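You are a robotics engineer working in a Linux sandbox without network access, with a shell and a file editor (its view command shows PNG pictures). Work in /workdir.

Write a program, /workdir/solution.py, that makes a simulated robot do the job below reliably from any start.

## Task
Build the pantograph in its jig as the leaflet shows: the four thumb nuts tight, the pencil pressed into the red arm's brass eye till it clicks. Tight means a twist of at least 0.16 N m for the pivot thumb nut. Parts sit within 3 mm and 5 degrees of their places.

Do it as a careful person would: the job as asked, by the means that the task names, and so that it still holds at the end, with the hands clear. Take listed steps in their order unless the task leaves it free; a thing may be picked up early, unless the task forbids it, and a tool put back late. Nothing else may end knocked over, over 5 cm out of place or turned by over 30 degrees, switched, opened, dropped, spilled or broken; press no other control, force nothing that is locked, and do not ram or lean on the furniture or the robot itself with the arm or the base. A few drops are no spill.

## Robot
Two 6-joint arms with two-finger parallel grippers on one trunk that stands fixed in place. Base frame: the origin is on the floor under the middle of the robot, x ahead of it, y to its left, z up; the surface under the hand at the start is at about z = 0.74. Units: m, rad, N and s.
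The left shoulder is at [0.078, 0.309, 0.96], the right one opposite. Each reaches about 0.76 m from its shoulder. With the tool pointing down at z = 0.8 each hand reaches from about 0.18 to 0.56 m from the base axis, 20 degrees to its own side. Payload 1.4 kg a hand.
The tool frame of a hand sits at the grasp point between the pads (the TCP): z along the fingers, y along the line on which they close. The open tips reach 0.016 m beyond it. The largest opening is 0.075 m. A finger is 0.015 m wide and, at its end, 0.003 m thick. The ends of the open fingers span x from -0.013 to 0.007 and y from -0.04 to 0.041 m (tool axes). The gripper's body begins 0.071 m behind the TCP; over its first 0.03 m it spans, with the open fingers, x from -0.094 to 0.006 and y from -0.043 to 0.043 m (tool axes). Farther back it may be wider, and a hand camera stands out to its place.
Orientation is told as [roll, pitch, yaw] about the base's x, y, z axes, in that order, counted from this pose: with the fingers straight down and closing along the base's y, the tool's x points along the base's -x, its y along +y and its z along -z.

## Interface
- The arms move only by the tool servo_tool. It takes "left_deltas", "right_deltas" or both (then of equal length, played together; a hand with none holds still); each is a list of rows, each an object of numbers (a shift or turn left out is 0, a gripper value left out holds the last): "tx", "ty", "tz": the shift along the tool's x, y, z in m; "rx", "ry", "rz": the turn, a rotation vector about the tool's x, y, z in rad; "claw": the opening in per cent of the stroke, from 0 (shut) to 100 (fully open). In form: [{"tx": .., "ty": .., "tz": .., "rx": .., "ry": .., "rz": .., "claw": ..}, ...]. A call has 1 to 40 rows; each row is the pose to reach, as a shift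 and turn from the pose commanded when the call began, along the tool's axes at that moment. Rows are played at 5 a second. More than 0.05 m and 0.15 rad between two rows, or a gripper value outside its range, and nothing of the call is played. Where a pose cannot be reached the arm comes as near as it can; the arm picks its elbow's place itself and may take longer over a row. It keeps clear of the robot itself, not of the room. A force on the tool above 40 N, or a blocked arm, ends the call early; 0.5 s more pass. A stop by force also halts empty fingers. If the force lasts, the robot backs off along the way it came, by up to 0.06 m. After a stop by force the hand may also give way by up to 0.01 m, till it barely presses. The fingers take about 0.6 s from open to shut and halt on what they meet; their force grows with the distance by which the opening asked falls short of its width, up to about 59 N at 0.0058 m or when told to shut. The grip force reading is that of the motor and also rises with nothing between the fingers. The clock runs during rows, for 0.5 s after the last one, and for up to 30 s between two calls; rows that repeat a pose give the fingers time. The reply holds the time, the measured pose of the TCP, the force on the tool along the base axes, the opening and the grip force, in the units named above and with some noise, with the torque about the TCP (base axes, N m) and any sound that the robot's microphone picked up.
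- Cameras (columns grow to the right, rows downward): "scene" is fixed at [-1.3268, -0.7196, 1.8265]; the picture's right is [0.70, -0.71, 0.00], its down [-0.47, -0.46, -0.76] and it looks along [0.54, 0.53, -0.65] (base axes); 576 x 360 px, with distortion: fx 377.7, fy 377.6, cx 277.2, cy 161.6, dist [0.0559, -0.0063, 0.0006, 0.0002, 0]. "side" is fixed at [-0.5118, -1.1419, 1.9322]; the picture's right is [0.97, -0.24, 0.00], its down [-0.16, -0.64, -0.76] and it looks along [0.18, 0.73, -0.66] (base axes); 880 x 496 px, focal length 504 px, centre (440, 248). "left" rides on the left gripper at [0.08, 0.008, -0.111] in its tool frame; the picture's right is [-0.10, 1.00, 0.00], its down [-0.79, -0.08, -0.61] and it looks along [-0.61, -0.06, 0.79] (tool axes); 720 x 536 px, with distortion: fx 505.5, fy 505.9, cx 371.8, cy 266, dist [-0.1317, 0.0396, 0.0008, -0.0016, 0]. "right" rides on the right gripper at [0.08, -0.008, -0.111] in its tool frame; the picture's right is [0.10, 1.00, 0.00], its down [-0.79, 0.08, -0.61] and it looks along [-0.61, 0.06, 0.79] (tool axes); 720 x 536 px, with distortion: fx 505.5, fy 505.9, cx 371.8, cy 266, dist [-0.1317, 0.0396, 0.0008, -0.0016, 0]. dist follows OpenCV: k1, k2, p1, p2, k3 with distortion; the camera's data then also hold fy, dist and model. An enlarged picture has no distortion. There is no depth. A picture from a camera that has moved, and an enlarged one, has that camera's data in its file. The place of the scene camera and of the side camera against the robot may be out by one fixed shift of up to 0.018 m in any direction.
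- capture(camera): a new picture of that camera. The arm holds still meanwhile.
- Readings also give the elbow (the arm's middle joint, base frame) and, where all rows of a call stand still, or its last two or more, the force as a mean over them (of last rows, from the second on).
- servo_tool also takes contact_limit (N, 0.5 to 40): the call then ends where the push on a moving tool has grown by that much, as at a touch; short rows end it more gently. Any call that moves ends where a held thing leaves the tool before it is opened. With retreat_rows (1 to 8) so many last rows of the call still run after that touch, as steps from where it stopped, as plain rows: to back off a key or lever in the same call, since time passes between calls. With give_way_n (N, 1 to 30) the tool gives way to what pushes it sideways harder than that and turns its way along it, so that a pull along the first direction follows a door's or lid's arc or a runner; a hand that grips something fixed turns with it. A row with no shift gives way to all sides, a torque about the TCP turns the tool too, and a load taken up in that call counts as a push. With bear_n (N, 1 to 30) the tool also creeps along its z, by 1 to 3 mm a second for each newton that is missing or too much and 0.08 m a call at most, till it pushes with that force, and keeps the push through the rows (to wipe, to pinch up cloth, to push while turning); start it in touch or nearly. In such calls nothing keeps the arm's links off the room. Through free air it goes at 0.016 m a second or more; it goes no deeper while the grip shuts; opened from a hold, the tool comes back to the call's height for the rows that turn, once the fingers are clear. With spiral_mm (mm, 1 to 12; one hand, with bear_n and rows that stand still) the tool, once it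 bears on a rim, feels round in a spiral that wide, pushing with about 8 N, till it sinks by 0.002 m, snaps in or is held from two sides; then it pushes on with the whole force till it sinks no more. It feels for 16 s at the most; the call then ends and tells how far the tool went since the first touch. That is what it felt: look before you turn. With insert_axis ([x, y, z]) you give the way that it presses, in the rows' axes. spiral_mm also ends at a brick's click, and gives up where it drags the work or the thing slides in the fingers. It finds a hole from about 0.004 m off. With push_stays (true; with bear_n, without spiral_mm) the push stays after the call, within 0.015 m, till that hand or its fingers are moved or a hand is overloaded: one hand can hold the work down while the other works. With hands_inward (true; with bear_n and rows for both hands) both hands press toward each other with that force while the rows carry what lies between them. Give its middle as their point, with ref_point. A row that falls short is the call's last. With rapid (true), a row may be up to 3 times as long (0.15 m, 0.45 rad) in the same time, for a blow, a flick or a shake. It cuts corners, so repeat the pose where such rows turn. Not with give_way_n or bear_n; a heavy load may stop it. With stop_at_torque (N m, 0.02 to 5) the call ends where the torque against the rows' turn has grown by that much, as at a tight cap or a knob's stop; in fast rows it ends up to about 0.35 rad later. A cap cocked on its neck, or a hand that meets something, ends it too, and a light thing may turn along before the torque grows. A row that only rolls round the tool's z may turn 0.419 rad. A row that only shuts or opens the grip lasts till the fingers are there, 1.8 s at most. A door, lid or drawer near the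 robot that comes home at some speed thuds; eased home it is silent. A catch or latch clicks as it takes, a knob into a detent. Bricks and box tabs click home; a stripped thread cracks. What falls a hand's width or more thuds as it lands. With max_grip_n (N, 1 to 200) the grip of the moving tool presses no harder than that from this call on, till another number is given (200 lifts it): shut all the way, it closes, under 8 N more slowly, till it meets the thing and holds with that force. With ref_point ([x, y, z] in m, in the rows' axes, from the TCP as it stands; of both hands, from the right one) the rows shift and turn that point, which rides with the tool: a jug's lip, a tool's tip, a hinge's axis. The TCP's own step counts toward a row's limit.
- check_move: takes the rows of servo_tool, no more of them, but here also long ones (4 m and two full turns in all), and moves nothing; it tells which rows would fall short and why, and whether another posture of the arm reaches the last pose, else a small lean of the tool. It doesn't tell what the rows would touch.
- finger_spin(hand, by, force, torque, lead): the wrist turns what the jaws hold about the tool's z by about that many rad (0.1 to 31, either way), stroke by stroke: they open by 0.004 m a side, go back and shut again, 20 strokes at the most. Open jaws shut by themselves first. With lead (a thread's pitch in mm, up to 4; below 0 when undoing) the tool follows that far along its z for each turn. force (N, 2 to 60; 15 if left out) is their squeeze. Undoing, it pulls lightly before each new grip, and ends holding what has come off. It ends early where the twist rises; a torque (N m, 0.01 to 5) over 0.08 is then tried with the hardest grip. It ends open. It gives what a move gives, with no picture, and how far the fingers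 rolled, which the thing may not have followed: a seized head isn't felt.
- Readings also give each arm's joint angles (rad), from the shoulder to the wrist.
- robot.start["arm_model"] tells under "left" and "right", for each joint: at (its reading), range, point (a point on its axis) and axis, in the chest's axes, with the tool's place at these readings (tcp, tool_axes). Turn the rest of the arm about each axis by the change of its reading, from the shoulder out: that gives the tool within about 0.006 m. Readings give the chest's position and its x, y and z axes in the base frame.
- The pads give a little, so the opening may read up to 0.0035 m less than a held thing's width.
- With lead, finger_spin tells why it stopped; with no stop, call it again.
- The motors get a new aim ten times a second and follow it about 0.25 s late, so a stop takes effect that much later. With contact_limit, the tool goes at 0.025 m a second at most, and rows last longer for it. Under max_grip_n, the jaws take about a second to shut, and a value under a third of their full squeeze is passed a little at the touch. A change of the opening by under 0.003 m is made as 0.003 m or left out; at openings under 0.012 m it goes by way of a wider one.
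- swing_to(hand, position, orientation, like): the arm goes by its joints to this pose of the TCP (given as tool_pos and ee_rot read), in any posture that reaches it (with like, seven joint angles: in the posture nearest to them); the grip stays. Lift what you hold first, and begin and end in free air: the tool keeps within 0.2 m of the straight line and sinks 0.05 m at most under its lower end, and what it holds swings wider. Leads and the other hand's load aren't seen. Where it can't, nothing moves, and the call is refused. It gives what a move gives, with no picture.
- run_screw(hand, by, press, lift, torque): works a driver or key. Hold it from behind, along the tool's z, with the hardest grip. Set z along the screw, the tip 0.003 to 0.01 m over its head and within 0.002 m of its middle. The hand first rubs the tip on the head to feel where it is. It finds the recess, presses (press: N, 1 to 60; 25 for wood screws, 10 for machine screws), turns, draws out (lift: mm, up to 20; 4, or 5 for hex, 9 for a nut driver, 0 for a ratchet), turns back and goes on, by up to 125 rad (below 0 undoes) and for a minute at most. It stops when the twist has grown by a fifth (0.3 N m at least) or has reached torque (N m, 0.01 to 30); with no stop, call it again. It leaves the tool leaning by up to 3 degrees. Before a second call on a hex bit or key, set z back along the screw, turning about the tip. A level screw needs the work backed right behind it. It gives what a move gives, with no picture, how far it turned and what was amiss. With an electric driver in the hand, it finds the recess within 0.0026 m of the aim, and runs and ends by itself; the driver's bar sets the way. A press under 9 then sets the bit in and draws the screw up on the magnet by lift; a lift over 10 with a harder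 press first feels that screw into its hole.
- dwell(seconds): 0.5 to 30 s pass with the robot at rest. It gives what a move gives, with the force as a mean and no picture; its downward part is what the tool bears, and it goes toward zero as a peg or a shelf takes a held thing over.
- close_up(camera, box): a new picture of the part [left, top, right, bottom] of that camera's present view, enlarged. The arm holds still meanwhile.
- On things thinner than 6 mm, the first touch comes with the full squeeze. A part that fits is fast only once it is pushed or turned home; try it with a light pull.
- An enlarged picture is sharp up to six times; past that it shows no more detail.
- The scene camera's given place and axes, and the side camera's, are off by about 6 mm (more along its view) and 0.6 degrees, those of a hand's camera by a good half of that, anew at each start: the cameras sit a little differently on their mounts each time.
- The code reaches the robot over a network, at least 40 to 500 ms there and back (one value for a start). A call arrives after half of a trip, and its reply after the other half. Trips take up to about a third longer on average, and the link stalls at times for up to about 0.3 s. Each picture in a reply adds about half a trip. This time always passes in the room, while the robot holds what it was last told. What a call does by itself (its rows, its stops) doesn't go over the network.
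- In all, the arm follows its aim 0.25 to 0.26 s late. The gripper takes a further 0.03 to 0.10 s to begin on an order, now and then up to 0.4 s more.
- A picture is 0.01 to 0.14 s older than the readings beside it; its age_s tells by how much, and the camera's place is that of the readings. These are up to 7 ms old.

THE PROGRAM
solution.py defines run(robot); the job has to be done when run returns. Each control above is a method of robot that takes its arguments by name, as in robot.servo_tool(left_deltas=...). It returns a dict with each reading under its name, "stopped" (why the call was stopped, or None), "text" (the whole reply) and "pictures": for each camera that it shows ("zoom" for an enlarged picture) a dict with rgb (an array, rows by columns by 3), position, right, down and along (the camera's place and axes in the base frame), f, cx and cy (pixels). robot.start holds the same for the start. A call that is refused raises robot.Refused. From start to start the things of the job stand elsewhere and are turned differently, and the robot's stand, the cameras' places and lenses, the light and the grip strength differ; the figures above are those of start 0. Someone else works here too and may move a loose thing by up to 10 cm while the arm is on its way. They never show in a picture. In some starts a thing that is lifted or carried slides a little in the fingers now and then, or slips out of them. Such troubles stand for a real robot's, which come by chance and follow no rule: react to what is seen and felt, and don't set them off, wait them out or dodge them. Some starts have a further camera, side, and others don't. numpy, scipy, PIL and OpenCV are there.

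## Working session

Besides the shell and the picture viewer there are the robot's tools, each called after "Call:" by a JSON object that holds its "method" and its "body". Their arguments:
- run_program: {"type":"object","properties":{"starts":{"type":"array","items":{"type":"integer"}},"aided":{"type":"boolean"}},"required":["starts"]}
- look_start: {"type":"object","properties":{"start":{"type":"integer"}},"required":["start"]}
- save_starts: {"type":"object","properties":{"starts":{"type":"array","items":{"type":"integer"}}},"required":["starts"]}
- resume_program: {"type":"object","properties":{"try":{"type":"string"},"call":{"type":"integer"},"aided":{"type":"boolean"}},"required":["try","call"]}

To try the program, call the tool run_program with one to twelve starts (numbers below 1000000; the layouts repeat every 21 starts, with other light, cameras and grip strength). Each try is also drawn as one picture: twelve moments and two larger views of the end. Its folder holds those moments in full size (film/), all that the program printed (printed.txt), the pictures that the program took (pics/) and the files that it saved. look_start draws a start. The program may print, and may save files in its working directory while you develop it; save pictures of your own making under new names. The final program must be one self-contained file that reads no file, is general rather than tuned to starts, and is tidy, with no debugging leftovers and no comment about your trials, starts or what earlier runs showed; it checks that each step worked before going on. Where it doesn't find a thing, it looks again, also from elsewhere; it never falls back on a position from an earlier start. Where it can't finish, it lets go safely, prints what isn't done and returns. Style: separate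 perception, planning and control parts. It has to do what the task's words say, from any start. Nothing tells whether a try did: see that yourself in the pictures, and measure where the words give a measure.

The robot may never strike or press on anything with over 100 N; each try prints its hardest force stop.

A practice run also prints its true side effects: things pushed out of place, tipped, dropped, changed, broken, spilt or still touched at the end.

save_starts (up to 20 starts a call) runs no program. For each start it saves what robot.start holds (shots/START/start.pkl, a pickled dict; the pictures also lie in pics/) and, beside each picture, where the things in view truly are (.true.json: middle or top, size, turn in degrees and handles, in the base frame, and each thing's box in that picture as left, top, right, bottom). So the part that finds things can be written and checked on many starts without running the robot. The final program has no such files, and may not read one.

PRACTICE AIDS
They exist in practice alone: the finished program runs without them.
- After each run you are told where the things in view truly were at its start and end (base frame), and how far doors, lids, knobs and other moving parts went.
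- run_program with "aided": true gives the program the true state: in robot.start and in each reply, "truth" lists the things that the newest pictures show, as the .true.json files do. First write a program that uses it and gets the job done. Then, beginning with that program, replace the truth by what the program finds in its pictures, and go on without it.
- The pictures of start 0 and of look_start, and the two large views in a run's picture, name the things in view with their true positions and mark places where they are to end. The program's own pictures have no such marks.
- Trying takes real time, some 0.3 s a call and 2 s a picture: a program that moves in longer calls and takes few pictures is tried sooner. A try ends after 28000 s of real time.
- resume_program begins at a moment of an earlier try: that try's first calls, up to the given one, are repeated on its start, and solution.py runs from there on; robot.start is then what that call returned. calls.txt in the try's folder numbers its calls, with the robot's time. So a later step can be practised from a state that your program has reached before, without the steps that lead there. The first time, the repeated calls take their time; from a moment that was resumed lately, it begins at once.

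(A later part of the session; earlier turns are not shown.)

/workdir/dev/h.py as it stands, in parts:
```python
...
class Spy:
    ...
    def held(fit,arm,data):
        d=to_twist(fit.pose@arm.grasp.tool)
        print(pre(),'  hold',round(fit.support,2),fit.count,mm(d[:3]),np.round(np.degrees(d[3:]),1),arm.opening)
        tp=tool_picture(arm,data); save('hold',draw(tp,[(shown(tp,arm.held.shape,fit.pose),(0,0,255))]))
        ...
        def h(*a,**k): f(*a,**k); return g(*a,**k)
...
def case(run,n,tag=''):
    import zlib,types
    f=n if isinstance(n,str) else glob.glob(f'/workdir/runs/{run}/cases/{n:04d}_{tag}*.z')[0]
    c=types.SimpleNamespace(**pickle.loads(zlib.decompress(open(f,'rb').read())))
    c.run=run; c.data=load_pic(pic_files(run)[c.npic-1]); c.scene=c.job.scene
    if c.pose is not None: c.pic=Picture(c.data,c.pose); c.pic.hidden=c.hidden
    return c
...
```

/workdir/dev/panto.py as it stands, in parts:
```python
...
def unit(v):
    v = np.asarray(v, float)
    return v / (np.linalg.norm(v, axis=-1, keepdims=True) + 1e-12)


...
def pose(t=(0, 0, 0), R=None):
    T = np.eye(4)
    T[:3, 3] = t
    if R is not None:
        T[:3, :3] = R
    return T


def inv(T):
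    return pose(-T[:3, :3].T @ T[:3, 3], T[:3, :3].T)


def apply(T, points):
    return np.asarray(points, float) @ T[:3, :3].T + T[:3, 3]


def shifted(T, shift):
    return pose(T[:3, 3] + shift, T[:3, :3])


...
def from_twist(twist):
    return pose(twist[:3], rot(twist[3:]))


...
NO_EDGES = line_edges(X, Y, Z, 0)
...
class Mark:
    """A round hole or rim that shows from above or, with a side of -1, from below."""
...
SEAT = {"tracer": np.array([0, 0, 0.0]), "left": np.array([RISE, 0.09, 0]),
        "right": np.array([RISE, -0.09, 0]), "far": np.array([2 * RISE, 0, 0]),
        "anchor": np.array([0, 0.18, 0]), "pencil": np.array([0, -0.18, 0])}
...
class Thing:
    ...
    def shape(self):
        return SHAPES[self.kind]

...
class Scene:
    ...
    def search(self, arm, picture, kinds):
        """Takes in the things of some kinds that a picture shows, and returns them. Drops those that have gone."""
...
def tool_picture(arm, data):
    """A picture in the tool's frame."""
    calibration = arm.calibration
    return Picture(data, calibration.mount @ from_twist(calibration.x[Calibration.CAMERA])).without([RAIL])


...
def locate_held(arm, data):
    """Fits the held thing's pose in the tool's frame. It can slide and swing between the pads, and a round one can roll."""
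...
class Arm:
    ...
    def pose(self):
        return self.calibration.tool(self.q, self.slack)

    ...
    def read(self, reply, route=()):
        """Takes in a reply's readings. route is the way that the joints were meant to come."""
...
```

```bash
cd /workdir; sed -n '/STEP far nut/,$p' runs/051_start90/printed.txt | cut -c1-190 | head -150
```

```text
[429 783s] STEP far nut
[431 789s]  pick thumb nut 0.7 left final 4.0 0.026  [ 407 -200  758] L50 y-2 -> [656  40 804] L50 y-11 
[434 798s]   measure thumb nut 0.83 87 [-1.4  0.2  0.4] [ 410.6 -199.6  740.4] yaw -2 tilt 0.3
[441 808s]   hold 0.94 37 [1.7 0.1 0.9] [-0.  -2.8  0. ] 0.0241
[444 809s]   hold 0.88 37 [ 1.8 -0.1  0.7] [ 0.  -3.3 -0. ] 0.0241
[452 819s]   work [212.9   1.1  37.6] tilt 0.6 [-2.4, 2.8, 5.2] 
[453 820s]   nudge False from z 37.6 [10.5 -0.4  1.1] [-7.5, 3.0, -0.1]
[456 824s]   nofix
[457 824s]   hold 0.88 37 [ 1.8 -0.1  0.6] [ 0.  -3.6 -0. ] 0.0241
[461 830s]   work [214.1   0.3  32. ] tilt 0.6 [-0.9, 0.4, 3.7] 
[463 834s]   work [214.3  -1.3  33.1] tilt 0.5 [6.5, -2.1, 1.7] 
[463 834s]   nudge True from z 32.0 [ 2.9 -0.4  1. ] [-10.7, 4.1, 2.2]
[467 837s]   seated thumb nut 0.86 85 [-0.4  0.1  6.3]
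[467 837s]  strokes ('left', array([ 50.,  17., -54.]))
[609 1144s]   twists 0.08 0.07 0.08 0.09 0.06 0.07 0.10 0.10 0.09 0.12 0.07 -0.04!1/7 0.05 0.04 0.08 0.12 0.09 0.07 0.07 0.05 0.08 0.05 0.08 0.08 0.10 0.08 0.02 0.05 0.07 0.07 0.10 0.20 -0.2
far nut: the fingers closed to 0.0000 m on the nut
[609 1144s] REGROUP [('left', None, 0.0)]
[ck 610 call 610 t=1150]
[610 1150s] STEP far nut
[612 1150s]   seated thumb nut 0.8 84 [-0.   0.   0.4]
[612 1150s]  strokes ('left', array([ 50.,  17., -54.]))
[630 1178s]   twists -0.31!0/7 -0.31!0/7 -0.36!0/7
[632 1178s]   seated thumb nut 0.8 85 [-0.3  1.6 -0. ]
[ck 632 call 632 t=1178]
[632 1178s] STEP left nut
[636 1190s]   nofix
[636 1190s]  pick thumb nut 0.72 right final 3.9 0.026  [ 437 -432  758] L45 y-31 -> [545 117 804] L46 y49 
[639 1198s]   nofix
[639 1198s]   measure thumb nut 0.84 87 [ 2.4 -1.5 -2.1] [ 443.5 -435.3  737.9] yaw -5 tilt 0.4
[649 1212s]   hold 0.77 86 [-2.5  0.2  3.5] [ 0.1 -1.2 -0.1] 0.0244
[652 1214s]   hold 0.88 86 [-3.1  0.3  4.4] [ 0.1 -1.4 -0.1] 0.0244
[658 1221s]   work [106.6  89.1  36.7] tilt 0.3 [-5.0, -4.6, 5.1] 
[659 1223s]   nudge False from z 36.7 [14.3 -1.4  8.8] [-1.6, -0.2, 1.3]
[662 1226s]   nofix
[663 1226s]   hold 0.88 36 [-3.4  0.3  5.1] [ 0.1 -1.9 -0.1] 0.0244
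[668 1233s]   work [107.1  89.4  36.7] tilt 0.5 [-3.2, -1.9, 4.3] 
[669 1234s]   nudge False from z 36.7 [12.5 -1.1  3.5] [-1.6, -0.7, 0.7]
[672 1238s]   nofix
[673 1238s]   hold 0.97 36 [-5.   0.6  7.9] [ 0.1 -0.5 -0.1] 0.0244
[678 1245s]   work [107.6  91.4  35.5] tilt 0.3 [-4.2, -2.6, 5.2] 
[679 1246s]   nudge False from z 35.5 [16.9 -2.  13.1] [-2.3, -1.9, 1.3]
[682 1249s]   nofix
[683 1249s]   hold 0.91 36 [-5.4  0.7  8.4] [ 0.1  0.2 -0.1] 0.0244
[688 1257s]   work [104.5  88.1  35.1] tilt 0.2 [-1.7, -2.1, 5.4] 
[689 1258s]   nudge False from z 35.1 [11.5 -1.3  1.3] [-5.2, -4.5, 0.1]
[693 1262s]   hold 0.94 36 [-5.5  0.7  8.7] [ 0.1 -0.1 -0.1] 0.0244
[696 1266s]   work [104.4  89.1  34.1] tilt 0.5 [-3.1, -1.8, 4.9] 
[697 1268s]   nudge False from z 34.1 [10.9 -1.   1.4] [-5.4, -5.6, 0.9]
[700 1271s]   nofix
[701 1271s]   hold 0.89 36 [-5.6  0.7  8.8] [ 0.1  0.  -0.1] 0.0244
[707 1279s]   work [108.   88.7  34.3] tilt 0.6 [-1.7, -1.1, 3.3] 
[708 1281s]   nudge False from z 34.3 [11.1 -0.9  1.1] [-5.2, -5.7, 0.7]
[711 1284s]   nofix
[712 1284s]   hold 0.91 36 [-5.6  0.7  8.9] [ 0.1  0.  -0.1] 0.0244
[717 1291s]   work [108.4  91.1  34.3] tilt 0.7 [-2.3, -2.1, 5.0] 
[718 1292s]   nudge False from z 34.3 [14.3 -1.3  6.4] [-3.8, -3.6, 0.1]
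[721 1296s]   nofix
[722 1296s]   hold 0.94 36 [-5.7  0.7  9.1] [ 0.1  0.1 -0.1] 0.0244
[728 1303s]   work [102.9  86.1  30.3] tilt 1.1 [-3.1, -3.0, 5.3] 
[730 1307s]   work [103.9  85.3  30.8] tilt 1.0 [5.1, 4.4, 1.9] 
[730 1307s]   nudge True from z 30.3 [ 6.  -0.6  1.2] [-7.2, -6.7, 2.0]
[734 1310s]   seated thumb nut 0.22 84 [-0.3  0.2 15. ]
[737 1313s]   seated thumb nut 0.11 83 [-0.5  0.3  9.1]
[740 1316s]   seated thumb nut 0.22 86 [-0.   0.1  8.8]
[740 1316s]  strokes ('left', array([ 20.,  57., -92.]))
[749 1347s]   twists 0.10
left nut: the fingers closed to 0.0041 m on the nut
[749 1347s] REGROUP [('left', None, 0.0041)]
[ck 750 call 750 t=1350]
[750 1350s] STEP left nut
[752 1350s]   seated thumb nut 0.32 75 [ 0.4 -0.1  5.7]
[755 1355s]   seated thumb nut 0.21 78 [ 0.  -0.2 10.1]
[758 1359s]   seated thumb nut 0.36 75 [-0.6 -0.9  6.7]
[758 1359s]  strokes ('left', array([ 41.,  57., -92.]))
[766 1380s]   twists 0.09
left nut: the fingers closed to 0.0041 m on the nut
[766 1380s] REGROUP [('left', None, 0.0041)]
[ck 767 call 767 t=1383]
[767 1383s] STEP right nut
[771 1394s]   nofix
[771 1394s]  pick thumb nut 0.72 right final 2.6 0.026  [ 397 -319  759] L29 y-0 -> [556 -61 805] L28 y34 
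[775 1400s]   measure thumb nut 0.85 82 [ 0.6  2.7 -0.9] [ 403.1 -316.3  739.1] yaw 0 tilt 1.0
[785 1413s]   hold 0.83 83 [-1.1  0.2  0. ] [-0.1 -1.8  0. ] 0.0248
[788 1415s]   hold 0.85 83 [-1.4  0.3  0.5] [-0.2 -1.8  0.1] 0.0248
[794 1422s]   work [106.4 -89.9  31.4] tilt 1.0 [-2.5, -1.7, 4.0] 
[796 1426s]   work [106.7 -90.8  32. ] tilt 1.0 [5.2, 3.7, 1.2] 
[796 1426s]   nudge True from z 31.4 [ 4.  -0.1  0.9] [-7.4, -4.5, 1.7]
[800 1429s]   seated thumb nut 0.79 77 [ 0.1 -0.3  6.7]
[800 1429s]  strokes ('right', array([ 41.,  92., -34.]))
[911 1695s]   twists 0.08 0.01 0.09 0.05 0.06 0.05 0.06 0.06 0.06 0.06 0.08 0.06 0.07 0.07 0.02 0.04 0.02 0.07 -0.23!9/11 -0.25!0/11 -0.23!0/11
[913 1695s]   seated thumb nut 0.77 81 [-0.3  0.2  0.3]
[ck 913 call 913 t=1695]
[913 1695s] STEP tracer nut
[915 1701s]   nofix
[915 1701s]  pick thumb nut 0.72 right final 3.5 0.026  [ 619 -380  759] L27 y-0 -> [443  21 805] L28 y34 
[918 1706s]   nofix
[919 1706s]   measure thumb nut 0.87 63 [ 0.4 -0.  -0.3] [ 624.  -380.2  739.7] yaw 1 tilt 1.6
[929 1720s]   hold 0.82 83 [1.6 0.1 2.5] [ 0.  -0.5 -0. ] 0.0241
[932 1722s]   hold 0.81 83 [1.3 0.1 3.1] [ 0.1 -0.4 -0. ] 0.0241
[938 1729s]   work [-0.8 -1.  37.4] tilt 1.0 [-1.4, -0.5, 6.7] 
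[940 1733s]   work [-0.9  0.2 31.6] tilt 0.8 [4.9, 3.7, 0.2] 
[940 1733s]   nudge True from z 37.4 [ 4.7 -0.3 -3.1] [-5.1, -4.3, 0.1]
[944 1736s]   hold 0.9 82 [1.2 0.1 3.4] [ 0.  -1.2 -0. ] 0.0241
[951 1745s]   work [-0.1  0.2 31.2] tilt 1.0 [-1.9, -2.1, 2.9] 
[953 1749s]   work [-0.   0.9 31.3] tilt 1.0 [3.6, 2.1, 2.6] 
[953 1749s]   nudge True from z 31.2 [ 3.1 -0.4  0.5] [-5.5, -4.6, 1.9]
[957 1752s]   seated thumb nut 0.82 77 [-0.   0.3  6.1]
[957 1752s]  strokes ('left', array([  10.,   52., -120.]))
[1006 1926s]   twists 0.09 -0.01 0.00 0.02 0.07 0.05 0.08 0.06 0.06 0.03 0.06 0.06 -0.27!11/15 -0.32!0/15 -0.30!0/15
[1008 1926s]   seated thumb nut 0.81 75 [-0.5 -0.3  0.5]
[ck 1008 call 1008 t=1926]
[1008 1926s] STEP left nut
[1008 1926s] seek [ 623.8 -380.2  749.2]
[1016 1944s]   nofix
[1016 1944s] survey
[1040 1999s]   nofix
left nut: no thumb nut is found
[1074 2081s] REGROUP [('left', None, 0.0751)]
[ck 1074 call 1074 t=2081]
[1074 2081s] STEP left nut
[1074 2081s] seek [ 623.8 -380.2  749.2]
[1082 2098s]   nofix
[1082 2098s] survey
[1124 2195s]   nofix
[1128 2203s]   nofix
[1136 2253s]  inspect: not seen thumb nut [556.1 100.  769.3] True
[1138 2285s]  inspect: not seen thumb nut [556.1 100.  769.3] False
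[1138 2285s] seek [556.1 100.  769.3]
[1144 2295s] survey
[1152 2312s]   nofix
[1172 2358s]   nofix
left nut: no thumb nut is found
[1204 2436s] REGROUP [('left', None, 0.0751)]
[ck 1204 call 1204 t=2436]
[1204 2436s] STEP left nut
[1204 2436s] seek [556.1 100.  769.3]
[1210 2448s] survey
left nut: no thumb nut is found
[1270 2588s] REGROUP [('left', None, 0.0751)]
[ck 1270 call 1270 t=2588]
[1270 2588s] STEP left nut
[1270 2588s] seek [556.1 100.  769.3]
[1276 2599s] survey
[1304 2661s]   nofix
[1324 2708s]   nofix
left nut: no thumb nut is found
                                                                                                                                                                                              
```

```bash
cd /workdir; cat dev/mo.py; sed -n '/STEP right nut/,/right nut: /p' runs/051_start91/printed.txt | cut -c1-120 | head -52; python dev/mo.py 4 480 051_start90:639,649,652,663,673,722,734,740
```

```text
import cv2,numpy as np,sys,glob
# mo.py cols width run:n[,n..] ...
cols,w=int(sys.argv[1]),int(sys.argv[2]); ims=[]
for a in sys.argv[3:]:
    run,ns=a.split(':')
    if '_' not in run: run=sorted(glob.glob(f'/workdir/runs/*_start{run}'))[-1].split('/')[-1]
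    for n in ns.split(','):
        f=glob.glob(f'/workdir/runs/{run}/o/{int(n):04d}_*.jpg')[0]
        im=cv2.imread(f); im=cv2.resize(im,(w,w*536//720),interpolation=cv2.INTER_AREA); cv2.putText(im,f'{run[4:]} {n}',(5,20),0,0.6,(255,0,255),2); ims.append(im)
while len(ims)%cols: ims.append(ims[0]*0)
cv2.imwrite('/workdir/m1.png',np.vstack([np.hstack(ims[i:i+cols]) for i in range(0,len(ims),cols)]))
[553 1116s] STEP right nut
[557 1126s]   nofix
[557 1126s]  pick thumb nut 0.75 right final 2.0 0.026  [ 334 -382  759] L1 y-15 -> [ 465 -115  805] L0 y33 
[560 1131s]   nofix
[561 1131s]   measure thumb nut 0.83 74 [ 0.8  0.1 -0.1] [ 336.6 -382.9  739.8] yaw -0 tilt 0.8
[569 1143s]   hold 0.87 74 [-1.8  0.2  0.5] [-0.1 -0.1 -0. ] 0.0247
[571 1145s]   nofix
[572 1145s]   hold 0.89 74 [-2.1  0.2  0.8] [-0.2 -0.3 -0. ] 0.0247
[576 1151s]   work [108.4 -89.4  37.1] tilt 0.1 [-1.5, -0.9, 4.9] 
[577 1153s]   nudge False from z 37.1 [11.8 -1.3  2.5] [-5.9, -3.4, -0.2]
[580 1156s]   nofix
[581 1156s]   hold 0.88 74 [-2.2  0.3  1.1] [-0.3 -0.3 -0. ] 0.0247
[588 1165s]   work [106.9 -89.8  37. ] tilt 0.3 [-1.7, -0.9, 5.1] 
[589 1167s]   nudge False from z 37.0 [12.  -1.7  2. ] [-5.0, -2.8, -0.5]
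[593 1170s]   hold 0.91 74 [-2.2  0.2  1. ] [-0.3 -0.6 -0. ] 0.0247
[597 1177s]   work [110.4 -88.3  35.9] tilt 0.2 [-1.7, -0.8, 4.6] 
[598 1178s]   nudge False from z 35.9 [11.9 -1.4  1.8] [-5.4, -3.3, -0.1]
[602 1182s]   hold 0.88 74 [-2.5  0.3  1.5] [-0.4 -0.5 -0. ] 0.0247
[608 1190s]   work [105.3 -91.3  35.3] tilt 0.5 [-4.4, -1.6, 4.8] 
[609 1191s]   nudge False from z 35.3 [12.3 -1.2  2.8] [-5.2, -3.4, -0.5]
[613 1195s]   hold 0.87 74 [-2.3  0.2  1.2] [-0.5 -0.3 -0. ] 0.0247
[620 1204s]   work [107.  -88.3  36. ] tilt 0.5 [-1.4, -2.4, 4.5] 
[621 1206s]   nudge False from z 36.0 [12.2 -1.3  1.4] [-5.2, -3.8, -0.8]
[624 1209s]   nofix
[625 1209s]   hold 0.85 74 [-2.2  0.2  1.2] [-0.6 -0.7 -0. ] 0.0247
[628 1215s]   work [109.4 -90.4  35.5] tilt 0.2 [-1.2, -0.1, 3.5] 
[630 1219s]   work [108.  -90.5  30.5] tilt 0.2 [4.8, 3.0, 1.3] 
[630 1219s]   nudge True from z 35.5 [ 0.8  1.1 -1.9] [-6.6, -3.3, -1.1]
[633 1222s]   nofix
[634 1222s]   hold 0.87 74 [-2.3  0.2  1.4] [-0.7 -0.8 -0. ] 0.0245
[644 1234s]   work [109.7 -88.2  37.4] tilt 0.1 [-3.0, -2.6, 5.5] 
[646 1238s]   work [109.5 -88.7  37.8] tilt 0.1 [4.4, 1.7, 1.9] 
[646 1238s]   nudge True from z 37.4 [1.1 0.1 1.1] [-7.1, -4.4, -0.4]
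[650 1241s]   hold 0.87 74 [-2.4  0.2  1.5] [-0.9 -0.6 -0. ] 0.0245
[660 1253s]   work [104.8 -91.9  41.4] tilt 0.1 [-3.0, -2.0, 7.0] 
[661 1255s]   nudge False from z 41.4 [10.4 -0.9  2.5] [-5.3, -3.0, 0.9]
[665 1258s]   hold 0.84 74 [-2.4  0.2  1.6] [-0.9 -0.9 -0. ] 0.0245
[675 1270s]   work [108.3 -87.   41.3] tilt 0.3 [-4.1, -2.6, 7.2] 
[676 1272s]   nudge False from z 41.3 [ 8.1 -0.6  2.2] [-5.2, -3.7, -0.3]
[680 1275s]   hold 0.87 74 [-2.5  0.2  1.7] [-0.9 -0.8 -0. ] 0.0245
[690 1287s]   work [106.1 -92.5  41.1] tilt 0.5 [-3.1, -1.1, 6.9] 
[691 1288s]   nudge False from z 41.1 [ 9.2 -0.9  2.4] [-5.9, -3.1, 0.0]
[694 1292s]   nofix
[695 1292s]   hold 0.86 74 [-2.4  0.2  1.6] [-0.9 -0.9 -0. ] 0.0245
[698 1297s]   work [110.9 -89.2  41.3] tilt 0.3 [-1.2, 0.7, 6.8] 
[699 1299s]   nudge False from z 41.3 [12.1 -0.5  1.4] [-6.4, -3.5, 0.1]
[703 1302s]   hold 0.81 74 [-2.5  0.2  1.7] [-0.7 -0.8 -0. ] 0.0245
[713 1314s]   work [104.6 -89.7  40.6] tilt 0.1 [-2.9, -0.3, 5.5] 
[714 1316s]   nudge False from z 40.6 [9.  0.  2.1] [-5.2, -3.0, 0.0]
[718 1319s]   hold 0.88 74 [-2.4  0.2  1.5] [-0.8 -0.6 -0. ] 0.0245
[725 1328s]   work [112.  -86.3  41. ] tilt 0.5 [-0.5, 0.1, 7.1] 
[726 1330s]   nudge False from z 41.0 [10.8 -1.4  2.7] [-6.0, -3.0, 0.1]
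```

View /workdir/m1.png

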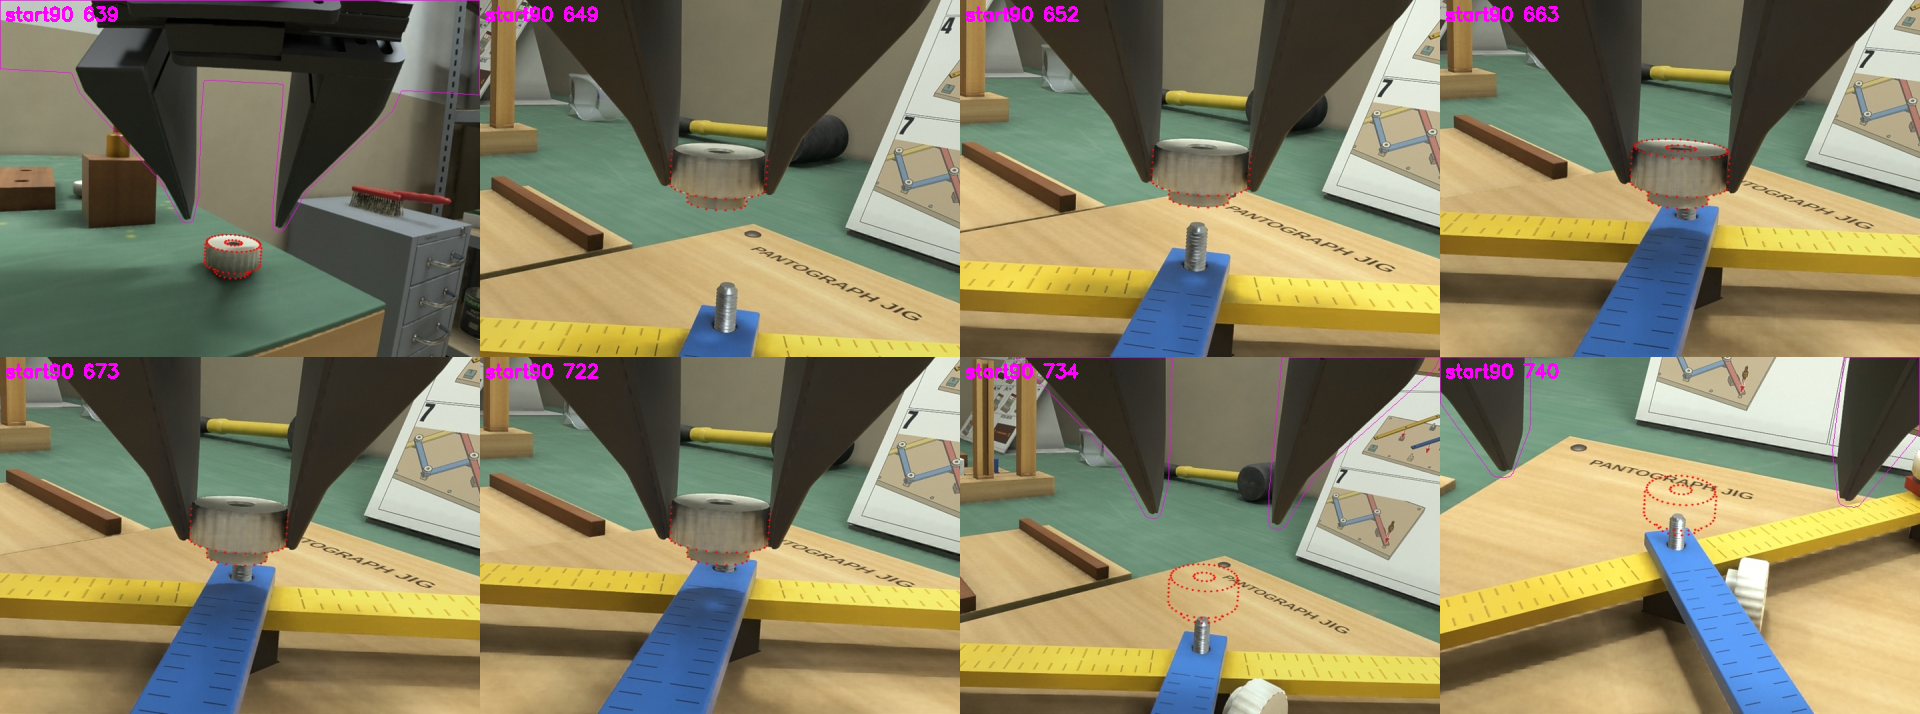

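```bash
cd /workdir; cat dev/nb.py; cat src/15_shapes.py; sed -n '/^def fit_edges/,$p' src/30_vision.py
```

```text
exec(open('/workdir/dev/h.py').read())
import re
def collect(runs):
    out=[]
    for run in runs:
        step=None; seq=None
        for l in open(f'/workdir/runs/{run}/printed.txt'):
            m=re.search(r'STEP (.*)',l)
            if m: step=m.group(1); seq=None
            if not(step and step.endswith('nut')): continue
            if re.search(r'pick thumb nut .* final',l): seq=[]
            if seq is None: continue
            m=re.search(r'^\[(\d+) .* hold (\S+) \d+ \[(.*?)\] \[(.*?)\]',l)
            if m: seq.append(['hold',int(m.group(1)),np.array(m.group(3).split(),float)/1000,np.radians(np.array(m.group(4).split(),float))])
            m=re.search(r' work \[(.*?)\] tilt',l)
            if m: seq.append(['work',np.array(m.group(1).split(),float)/1000-SEAT[step.split()[0]],False])
            m=re.search(r'seated thumb nut (\S+)',l)
            if m:
                if seq and seq[-1][0]=='work': seq[-1][2]=float(m.group(1))>0.6; out.append((run,step,seq))
                seq=None
    return out
def replay(item,locate):
    run,step,seq=item; hold=None; res=[]
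    for e in seq:
        if e[0]=='hold':
            c=case(run,e[1],'held'); arm=c.arm
            if hold is not None: arm.hold=hold
            old=from_twist(np.r_[e[2],e[3]])@inv(arm.grasp.tool)
            fit=locate(arm,c.data); hold=fit.pose if fit.support>0.55 else arm.hold
        else:
            R=(inv(c.scene.jig)@arm.pose)[:3,:3]
            p=e[1]+R@(hold-old)[:3,3]
            ah=unit((R@arm.calibration.mount[:3,2])*(1,1,0))
            res.append((np.degrees(np.arcsin(-arm.pose[2,0])),p@ah*1000,p@np.cross(Z,ah)*1000,p[2]*1000,e[2],fit.support))
    return res
def report(name,res):
    a=np.array(sum(res,[]),float); ent=a[:,4]>0; s=name
    for lo,hi in((-50,25),(25,38),(38,70)):
        k=(a[:,0]>lo)&(a[:,0]<=hi); e=a[k&ent]; n=a[k&~ent]
        s+=f'\n   L{lo}..{hi}: in n={len(e)} a={e[:,1].mean():+.1f}±{e[:,1].std():.1f} b±{e[:,2].std():.1f} z={e[:,3].mean():.1f}±{e[:,3].std():.1f} max {e[:,3].max():.1f} | out n={len(n)} z={n[:,3].mean():.1f}±{n[:,3].std():.1f} min {n[:,3].min():.1f}  sup {a[k,5].mean():.2f}'
    print(s,flush=True)
if __name__=='__main__':
    items=collect([os.path.basename(r) for r in sorted(glob.glob('/workdir/runs/050_start*')+glob.glob('/workdir/runs/049_start*'))])
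    print(len(items))
    import functools
    _case=case; cache={}
    def case(run,n,tag):
        if (run,n) not in cache:
            c=_case(run,n,tag); cache[run,n]=(c,c.arm.hold.copy())
        c,h=cache[run,n]; c.arm.hold=h.copy(); return c
    fe=panto.fit_edges
    for sw in (0.0001,0.0003,0.001):
        panto.fit_edges=functools.partial(fe,swell=sw)
        report(f'swell {sw}',[replay(i,panto.locate_held) for i in items])
# ----------------------------------------------------------------------------
# Shapes, and the edges that they show to an eye
# ----------------------------------------------------------------------------

Edges = namedtuple("Edges", "point tangent inward colour")
ANY, DARK, LIGHT = (0, 0, 0), (-1, -1, -1), (1, 1, 1)


def join(parts):
    return Edges(*(np.concatenate(column) for column in zip(*parts)))


def some(edges, keep):
    return Edges(*(column[keep] for column in edges))


def moved(edges, T):
    R = T[:3, :3]
    return Edges(apply(T, edges.point), edges.tangent @ R.T, edges.inward @ R.T, edges.colour)


def line_edges(a, b, inward, count, colour=ANY, trim=0.1):
    """Samples of a straight edge. colour is how the inside differs from the outside, if known."""
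    a, b = np.array(a, float), np.array(b, float)
    along = np.linspace(trim, 1 - trim, count)[:, None]
    return Edges(a + (b - a) * along, *(np.tile(unit(v), (count, 1)) for v in (b - a, inward, colour)))


def outline_edges(corners, count, colour=ANY, trim=0.15):
    corners = np.array(corners, float)
    middle = corners.mean(0)
    return join([line_edges(a, b, middle - (a + b) / 2, count, colour, trim)
                 for a, b in zip(corners, np.roll(corners, -1, 0))])


def ring_edges(centre, radius, count, colour=ANY):
    a = (np.arange(count) + 0.5) / count * 2 * np.pi
    out = np.c_[np.cos(a), np.sin(a), 0 * a]
    return Edges(centre + radius * out, np.cross(Z, out), -out, np.tile(unit(colour), (count, 1)))


def square(centre, side):
    return centre + side / 2 * np.array([[-1, -1, 0], [1, -1, 0], [1, 1, 0], [-1, 1, 0]])


NO_EDGES = line_edges(X, Y, Z, 0)


class Block:
    """A box about the z axis, with rounded edges."""

    def __init__(self, stuff, length, width, bottom, top, colour=ANY, rounding=0.0, creases=False):
        self.stuff = stuff
        self.centre = Z * (bottom + top) / 2
        self.half = np.array([length, width, top - bottom]) / 2
        self.colour, self.rounding, self.creases = colour, rounding, creases
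        self.solid = Solid(box_corners(self.centre - self.half, self.centre + self.half))

    def edges(self, eye):
        core, parts = self.half - self.rounding, [NO_EDGES]
        for k, a, b in itertools.product(range(3), (-1, 1), (-1, 1)):
            i, j = (k + 1) % 3, (k + 2) % 3
            axis, first, second = np.eye(3)[k], a * np.eye(3)[i], b * np.eye(3)[j]
            middle = self.centre + (first + second) * core
            facing = [(eye - middle) @ side > self.rounding for side in (first, second)]
            if facing[0] != facing[1]:
                out, colour = unit(np.cross(axis, eye - middle)), self.colour
                out *= np.sign(out @ (first + second))
            elif facing[0] and self.creases:
                out, colour = unit(first + second), ANY
            else:
                continue
            middle = middle + out * self.rounding
            inward = -out if facing[0] != facing[1] else first - second
            count = int(np.clip(core[k] / 0.001, 3, 30))
            parts.append(line_edges(middle - axis * core[k], middle + axis * core[k], inward, count, colour,
                                    min(0.25, 0.0008 / core[k])))
        return join(parts)


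class Round:
    """A cylinder or cone about the z axis. ends tells which of its two rims show as edges."""

    def __init__(self, stuff, bottom, top, lower, upper=None, colour=ANY, ends=(True, True), creases=False):
        self.stuff = stuff
        self.rims = ((bottom, lower), (top, lower if upper is None else upper))
        self.colour, self.ends, self.creases = colour, ends, creases
        self.solid = Solid(np.vstack([ring_edges(Z * z, max(r, 1e-4), 12).point for z, r in self.rims]))

    def edges(self, eye):
        (bottom, lower), (top, upper) = self.rims
        slope = (upper - lower) / (top - bottom)
        limit = (lower + slope * (eye[2] - bottom)) / max(norm(eye[:2]), 1e-6)
        parts = [NO_EDGES]
        if abs(limit) < 1:
            for side in (-1, 1):
                out = level(heading(eye) + side * np.arccos(limit))
                parts.append(line_edges(Z * bottom + out * lower, Z * top + out * upper, -out,
                                        int(np.clip((top - bottom) / 0.0018, 1, 20)), self.colour, 0.15))
        for (z, radius), sign, shown in zip(self.rims, (-1, 1), self.ends):
            if shown:
                ring = ring_edges(Z * z, radius, int(np.clip(radius / 0.0004, 8, 36)), self.colour)
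                wall = -ring.inward @ level(heading(eye)) > limit
                if (eye[2] - z) * sign > 0:
                    parts.append(some(ring, ~wall | self.creases))
                else:
                    parts.append(some(ring._replace(inward=ring.inward * 0.1 - sign * Z), wall))
        return join(parts)


class Mark:
    """A round hole or rim that shows from above or, with a side of -1, from below."""
    solid = None

    def __init__(self, centre, radius, side=1):
        self.centre, self.side = np.array(centre, float), side
        self.ring = ring_edges(self.centre, radius, int(np.clip(radius / 0.0003, 14, 36)))

    def edges(self, eye):
        return self.ring if self.side * unit(eye - self.centre)[2] > 0.2 else NO_EDGES


def skin(solid, spacing):
    """Points all over a body's surface."""
    points = []
    for triangle in solid.corners[ConvexHull(solid.corners).simplices]:
        count = int(np.linalg.norm(triangle - np.roll(triangle, 1, 0), axis=1).max() / spacing * 1.5) + 1
        points += [np.array([i, j, count - i - j]) @ triangle / count for i in range(count + 1) for j in range(count + 1 - i)]
    points = np.vstack([solid.corners, points])
    first = np.unique(np.round(points / spacing), axis=0, return_index=True)[1]
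    return points[np.union1d(first, np.arange(len(solid.corners)))]


class Shape:
    """Pieces that make up a thing. Its true edges may lie off theirs by the roughness."""

    def __init__(self, *pieces, roughness=0.0002):
        self.pieces, self.roughness = pieces, roughness
        self.solids = [piece.solid for piece in pieces if piece.solid]
        self.corners = np.vstack([solid.corners for solid in self.solids])
        self.skin = np.vstack([skin(solid, 0.006) for solid in self.solids])
        self.middle = (self.corners.min(0) + self.corners.max(0)) / 2

    def fine_skin(self):
        return np.vstack([skin(solid, 0.002) for solid in self.solids])

    def edges(self, eye):
        parts = []
        for piece in self.pieces:
            edges = piece.edges(eye)
            for solid in self.solids:
                if solid is not piece.solid:
                    edges = some(edges, ~solid.hides(edges.point, eye, -0.0002))
            parts.append(edges)
        return join(parts)

    def at(self, T):
        return [solid.at(T) for solid in self.solids]
def fit_edges(views, T, covariance, reaches, prior=None, noise=0.5, swell=0.0001):
    """Fits one pose to views: pairs of a picture and a model that maps the eye to its visible edges.

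    All edges may seem to lie too far in or out together, by about swell.
    """
    prior = T if prior is None else prior
    stiffness = np.linalg.inv(covariance)
    for reach in reaches:
        found = [seek_edges(picture, model(apply(inv(T), picture.eye)), T, reach) for picture, model in views]
        count = sum(len(f[0]) for f in found)
        if count < 6:
            return Fit(prior, np.zeros((6, 6)), 0.0, count)
        for tolerance in (0.6, 0.35, 0.25):
            rows, misses, weights, swellings = [], [], [], []
            for (picture, _), (points, pixels, normal, weight) in zip(views, found):
                at = picture.project(apply(T, points) + np.vstack([0 * X, T[:3, :3].T * 1e-5])[:, None])
                slope = ((at[1:] - at[0]) * normal).sum(2).T / 1e-5
                rows.append(np.c_[slope, np.cross(points, slope)])
                misses.append(((pixels - at[0]) * normal).sum(1))
                weights.append(weight)
                swellings.append(np.linalg.norm(slope, axis=1) * swell)
            J, miss, weight, swelling = map(np.concatenate, (rows, misses, weights, swellings))
            limit = max(reach * tolerance, 0.5)
            trust = weight / (1 + (miss / limit) ** 2) ** 2 / max(noise, reach / 4) ** 2
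            shared = trust * swelling
            weighted = J.T * trust - np.outer(J.T @ shared, shared) / (1 + shared @ swelling)
            information = weighted @ J
            step = np.linalg.solve(information + stiffness, weighted @ miss - stiffness @ to_twist(inv(prior) @ T))
            T = T @ from_twist(step)
    met = (weight > 0.3) & (abs(miss - J @ step) < max(1.0, reach / 2.2))
    return Fit(T, information, balanced_share(met, np.vstack([normal for _, _, normal, _ in found])), count)


def narrowing(first, last=2):
    """Search reaches from first down to last pixels."""
    last = float(np.clip(last, 2, 20))
    first = float(np.clip(first, last, 50))
    return [int(round(r)) for r in np.geomspace(first, last, 2 + int(np.log(first / last) / 0.45))]
```

```bash
cd /workdir; cat > dev/nb2.py <<'EOF'
exec(open('/workdir/dev/h.py').read())
import re,functools
from multiprocessing import Pool
def collect(runs):
    out=[]
    for run in runs:
        step=None; seq=None
        for l in open(f'/workdir/runs/{run}/printed.txt'):
            m=re.search(r'STEP (.*)',l)
            if m: step=m.group(1); seq=None
            if not(step and step.endswith('nut')): continue
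            if re.search(r'pick thumb nut .* final',l): seq=[]; last=None
            if seq is None: continue
            m=re.search(r'^\[(\d+) .* hold (\S+) \d+ \[(.*?)\] \[(.*?)\]',l)
            if m: seq.append((int(m.group(1)),np.array(m.group(3).split(),float)/1000,np.radians(np.array(m.group(4).split(),float))))
            m=re.search(r' work \[(.*?)\] tilt',l)
            if m:
                p=np.array(m.group(1).split(),float)/1000-SEAT[step.split()[0]]
                if last is None or last[0]!=len(seq) or last[1][2]>0.034: last=(len(seq),p)
            m=re.search(r'seated thumb nut (\S+)',l)
            if m:
                if last and float(m.group(1))>0.6: out.append((run,step,seq,last[1]))
                seq=None
    return out
def grazing(least):
    def edges(self,eye):
        return self.ring if self.side*unit(eye-self.centre)[2]>(least if len(self.ring.point)==36 else 0.2) else NO_EDGES
    Mark.edges=edges
def evaluate(item):
    run,step,seq,p=item
    cs=[case(run,e[0],'held') for e in (seq if len(seq)<5 else seq[:3]+seq[-2:])]
    first=cs[0].arm.hold.copy(); arm=cs[-1].arm
    old=from_twist(np.r_[seq[-1][1],seq[-1][2]])@inv(arm.grasp.tool)
    R=(inv(cs[-1].scene.jig)@arm.pose)[:3,:3]; ah=unit((R@arm.calibration.mount[:3,2])*(1,1,0))
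    def err(hold):
        q=p+R@(hold-old)[:3,3]; return [q@ah*1000,q@np.cross(Z,ah)*1000,q[2]*1000]
    res={'lean':np.degrees(np.arcsin(-arm.pose[2,0])),'run':run,'step':step,'n':len(seq),'ran':err(old),'grasp':err(first)}
    for least in (0.2,0.02):
        grazing(least)
        for c in cs[-1:]:
            c.arm.hold=first; fit=locate_held(c.arm,c.data); res[f'once{least}']=err(fit.pose if fit.support>0.55 else first)
        hold=first
        for c in cs:
            c.arm.hold=hold; fit=locate_held(c.arm,c.data); hold=fit.pose if fit.support>0.55 else hold
        res[f'rec{least}']=err(hold)
    return res
if __name__=='__main__':
    items=collect([os.path.basename(r) for r in sorted(glob.glob('/workdir/runs/05[01]_start*')+glob.glob('/workdir/runs/049_start*'))])
    print(len(items))
    with Pool(2) as P: out=P.map(evaluate,items)
    pickle.dump(out,open('/tmp/nb2.pkl','wb'))
    L=np.array([r['lean'] for r in out])
    for key in ('ran','grasp','once0.2','rec0.2','once0.02','rec0.02'):
        a=np.array([r[key] for r in out]); s=f'{key:9s}'
        for lo,hi in((-50,15),(15,30),(30,42),(42,70)):
            e=a[(L>lo)&(L<=hi)]; s+=f' | L<{hi} n{len(e)} a{e[:,0].mean():+.1f}±{e[:,0].std():.1f} b{e[:,1].mean():+.1f}±{e[:,1].std():.1f} z{e[:,2].mean():.1f}±{e[:,2].std():.1f}'
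        print(s)
EOF
time python dev/nb2.py
```

```text
84
ran       | L<15 n17 a+0.9±1.0 b-0.1±0.5 z30.7±0.9 | L<30 n35 a+0.1±0.9 b+0.1±0.4 z30.9±1.0 | L<42 n24 a-1.4±0.7 b-0.0±0.5 z31.4±0.7 | L<70 n8 a-1.4±1.0 b-0.2±0.4 z32.0±0.6
grasp     | L<15 n17 a-1.0±1.3 b-0.1±0.5 z32.3±1.3 | L<30 n35 a-1.6±1.3 b-0.0±0.4 z31.6±1.0 | L<42 n24 a-2.3±0.7 b-0.1±0.5 z31.2±0.8 | L<70 n8 a-2.1±0.9 b-0.4±0.4 z32.0±0.7
once0.2   | L<15 n17 a+0.4±0.9 b-0.0±0.5 z31.4±1.2 | L<30 n35 a-0.5±0.9 b+0.1±0.4 z31.3±0.9 | L<42 n24 a-1.6±0.6 b-0.0±0.5 z31.5±0.7 | L<70 n8 a-1.5±1.1 b-0.2±0.4 z32.0±0.6
rec0.2    | L<15 n17 a+0.9±1.0 b-0.1±0.5 z30.7±1.0 | L<30 n35 a+0.1±0.9 b+0.1±0.4 z30.9±1.0 | L<42 n24 a-1.4±0.7 b-0.0±0.5 z31.4±0.7 | L<70 n8 a-1.4±1.0 b-0.2±0.4 z32.0±0.6
once0.02  | L<15 n17 a+0.4±0.9 b-0.0±0.5 z31.4±1.2 | L<30 n35 a-0.5±0.9 b+0.1±0.4 z31.3±0.9 | L<42 n24 a-1.6±0.6 b-0.0±0.5 z31.5±0.7 | L<70 n8 a-3.6±1.3 b-0.2±0.4 z32.1±0.6
rec0.02   | L<15 n17 a+0.9±1.0 b-0.1±0.5 z30.7±1.0 | L<30 n35 a+0.1±0.9 b+0.1±0.4 z30.9±1.0 | L<42 n24 a-1.4±0.7 b-0.0±0.5 z31.4±0.7 | L<70 n8 a-4.2±1.3 b-0.2±0.4 z32.3±0.6
real	0m28.451s
user	0m54.025s
sys	0m0.919s
```

```bash
cd /workdir; python - <<'EOF'
s=open('dev/nb2.py').read()
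a=s.index("    for least in (0.2,0.02):"); b=s.index("    return res\n")
s=s[:a]+"""    for keep in (0,0.25,0.5):
        hold=first
        for c in cs:
            c.arm.hold=hold; fit=locate_held(c.arm,c.data)
            sight=unit(hold[:3,3]-tool_picture(c.arm,c.data).eye); m=c.arm.held.shape.middle
            if fit.support>0.55: hold=shifted(fit.pose,-sight*(1-keep)*(apply(fit.pose-hold,m)@sight))
        res[f'keep{keep}']=err(hold)
"""+s[b:]
s=s.replace("'once0.2','rec0.2','once0.02','rec0.02'","'keep0','keep0.25','keep0.5'")
s+="""    for r in out:
        if r['n']>3: print(r['run'],r['step'],r['n'],round(r['lean']),*[np.round(r[k],1) for k in ('ran','grasp','keep0','keep0.25')])
"""
open('dev/nb2.py','w').write(s)
EOF
python dev/nb2.py; cat dev/nz2.py | head -40
```

```text
84
ran       | L<15 n17 a+0.9±1.0 b-0.1±0.5 z30.7±0.9 | L<30 n35 a+0.1±0.9 b+0.1±0.4 z30.9±1.0 | L<42 n24 a-1.4±0.7 b-0.0±0.5 z31.4±0.7 | L<70 n8 a-1.4±1.0 b-0.2±0.4 z32.0±0.6
grasp     | L<15 n17 a-1.0±1.3 b-0.1±0.5 z32.3±1.3 | L<30 n35 a-1.6±1.3 b-0.0±0.4 z31.6±1.0 | L<42 n24 a-2.3±0.7 b-0.1±0.5 z31.2±0.8 | L<70 n8 a-2.1±0.9 b-0.4±0.4 z32.0±0.7
keep0     | L<15 n17 a-0.6±1.1 b-0.1±0.5 z32.6±1.3 | L<30 n35 a-1.3±1.2 b+0.1±0.4 z31.9±0.9 | L<42 n24 a-2.0±0.6 b-0.0±0.5 z31.7±0.8 | L<70 n8 a-1.9±0.9 b-0.2±0.4 z32.1±0.6
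keep0.25  | L<15 n17 a-0.0±1.0 b-0.1±0.5 z31.9±1.1 | L<30 n35 a-0.7±1.0 b+0.1±0.4 z31.5±0.9 | L<42 n24 a-1.7±0.5 b-0.0±0.5 z31.6±0.7 | L<70 n8 a-1.7±0.9 b-0.2±0.4 z32.1±0.6
keep0.5   | L<15 n17 a+0.4±1.0 b-0.1±0.5 z31.4±1.0 | L<30 n35 a-0.3±0.9 b+0.1±0.4 z31.2±1.0 | L<42 n24 a-1.6±0.5 b-0.0±0.5 z31.5±0.7 | L<70 n8 a-1.5±0.9 b-0.2±0.4 z32.0±0.6
050_start70 left nut 8 21 [ 0.9 -0.4 30.8] [-0.6 -0.6 33. ] [-1.2 -0.4 32.3] [-0.1 -0.4 31.5]
050_start70 tracer nut 4 28 [ 1.4 -0.4 31. ] [ 0.6 -0.5 31.7] [ 0.6 -0.4 31.5] [ 1.  -0.4 31.3]
050_start71 far nut 6 41 [-2.1  1.3 31. ] [-3.6  1.4 30.5] [-3.2  1.3 31.4] [-2.7  1.3 31.2]
050_start71 left nut 4 18 [ 1.  -0.1 30.8] [-1.3  0.3 31.5] [-0.6 -0.  32.1] [ 0.1 -0.  31.6]
050_start71 tracer nut 8 9 [ 2.1 -0.2 30.1] [-0.4  0.2 32.1] [ 0.   0.  32.4] [ 1.  -0.1 31.4]
050_start72 left nut 8 19 [ 2.4 -0.2 30.3] [-0.8 -0.3 32.2] [-0.5 -0.3 32.5] [ 0.8 -0.2 31.5]
050_start72 tracer nut 8 8 [ 1.7  0.3 33.7] [-1.6  0.4 36.3] [-1.1  0.5 36.7] [ 0.1  0.4 35.4]
050_start74 far nut 4 27 [ 1.  -0.1 30.9] [-0.7  0.1 31.3] [-0.4 -0.  31.7] [ 0.3 -0.1 31.3]
050_start74 left nut 4 15 [ 1.  -0.3 28.6] [-1.9 -0.3 29.1] [-0.6 -0.2 29.9] [ 0.1 -0.2 29.3]
050_start76 far nut 4 10 [ 1.  -0.5 30.1] [-2.2 -0.6 31.1] [-0.9 -0.5 32.1] [-0.1 -0.5 31.2]
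050_start76 right nut 4 20 [ 0.7 -0.3 31.6] [-1.1 -0.3 31.5] [-0.3 -0.3 32.3] [ 0.3 -0.3 31.9]
050_start76 tracer nut 7 41 [-2.4 -1.2 31.8] [-2.8 -1.2 31.1] [-2.5 -1.2 31.8] [-2.2 -1.2 31.7]
050_start79 left nut 4 46 [ 0.9 -0.5 31.7] [-1.4 -0.6 31.5] [-1.3 -0.5 32.3] [-0.5 -0.5 32.1]
050_start79 right nut 4 20 [ 0.7  0.2 31.4] [-0.5 -0.  31.3] [ 0.1  0.1 31.9] [ 0.4  0.1 31.7]
050_start79 tracer nut 4 19 [ 0.9  0.4 31.4] [ 0.3  0.1 30.8] [ 0.9  0.4 31.4] [ 1.   0.4 31.3]
050_start81 tracer nut 4 18 [-0.2  0.8 27.9] [-4.   0.6 30.7] [-3.9  0.8 30.6] [-2.4  0.8 29.5]
051_start84 right nut 6 -8 [ 2.1  1.1 29.9] [ 1.8  0.8 31.7] [ 1.3  1.1 31.5] [ 1.6  1.1 30.8]
051_start87 far nut 8 35 [ 0.  -0.6 31.9] [-1.9 -0.6 31. ] [-1.  -0.6 32.4] [-0.4 -0.6 32. ]
051_start87 right nut 13 18 [ 0.   1.6 31.3] [-1.7  1.4 31.9] [-1.3  1.6 32.3] [-0.5  1.6 31.8]
051_start88 right nut 5 18 [-1.  -0.1 28.8] [-6.2 -0.2 30.3] [-5.  -0.4 31.7] [-3.4 -0.3 30.4]
051_start93 tracer nut 4 9 [ 2.9  0.5 30.1] [-0.3  0.1 31.5] [ 0.7  0.5 32.3] [ 1.7  0.5 31.3]
import re,glob,sys,numpy as np
sys.path.insert(0,'/workdir/dev'); from panto import SEAT
for f in sorted(sum((glob.glob(f'/workdir/runs/{g}/printed.txt') for g in sys.argv[1:]),[])):
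    step=None; seq=[]; jy=0
    for l in open(f):
        m=re.search(r'prepared .*? yaw (\S+)',l)
        if m: jy=float(m.group(1))
        m=re.search(r'STEP (.*)',l)
        if m: step=m.group(1); seq=[]
        if step and step.endswith('nut'):
            m=re.search(r'pick thumb nut \S+ (\w+) (\w+).*-> \[.*?\] (L\d+) y(\S+)',l)
            if m: seq=[m.group(1)[0]+m.group(3)+'y'+m.group(4)]; yaw=np.radians(float(m.group(4))-jy)
            m=re.search(r' hold \S+ \d+ \[(.*?)\] \[(.*?)\]',l)
            if m: h=m.group(1).split(); 
            m=re.search(r' work \[(.*?)\] tilt (\S+) \[(.*?)\]',l)
            if m and seq:
                p=np.array(m.group(1).split(),float)-1000*SEAT[step.split()[0]]
                a=p[0]*np.cos(yaw)+p[1]*np.sin(yaw); b=-p[0]*np.sin(yaw)+p[1]*np.cos(yaw)
                seq.append(f"({a:+.1f},{b:+.1f},{p[2]:.0f})")
            m=re.search(r'seated thumb nut (\S+) \d+ \[(.*?)\]',l)
            if m and seq: print(f.split('/')[-2][-2:],step[:3],' '.join(seq),'ok' if float(m.group(1))>0.6 else 'BAD'); seq=[]
```

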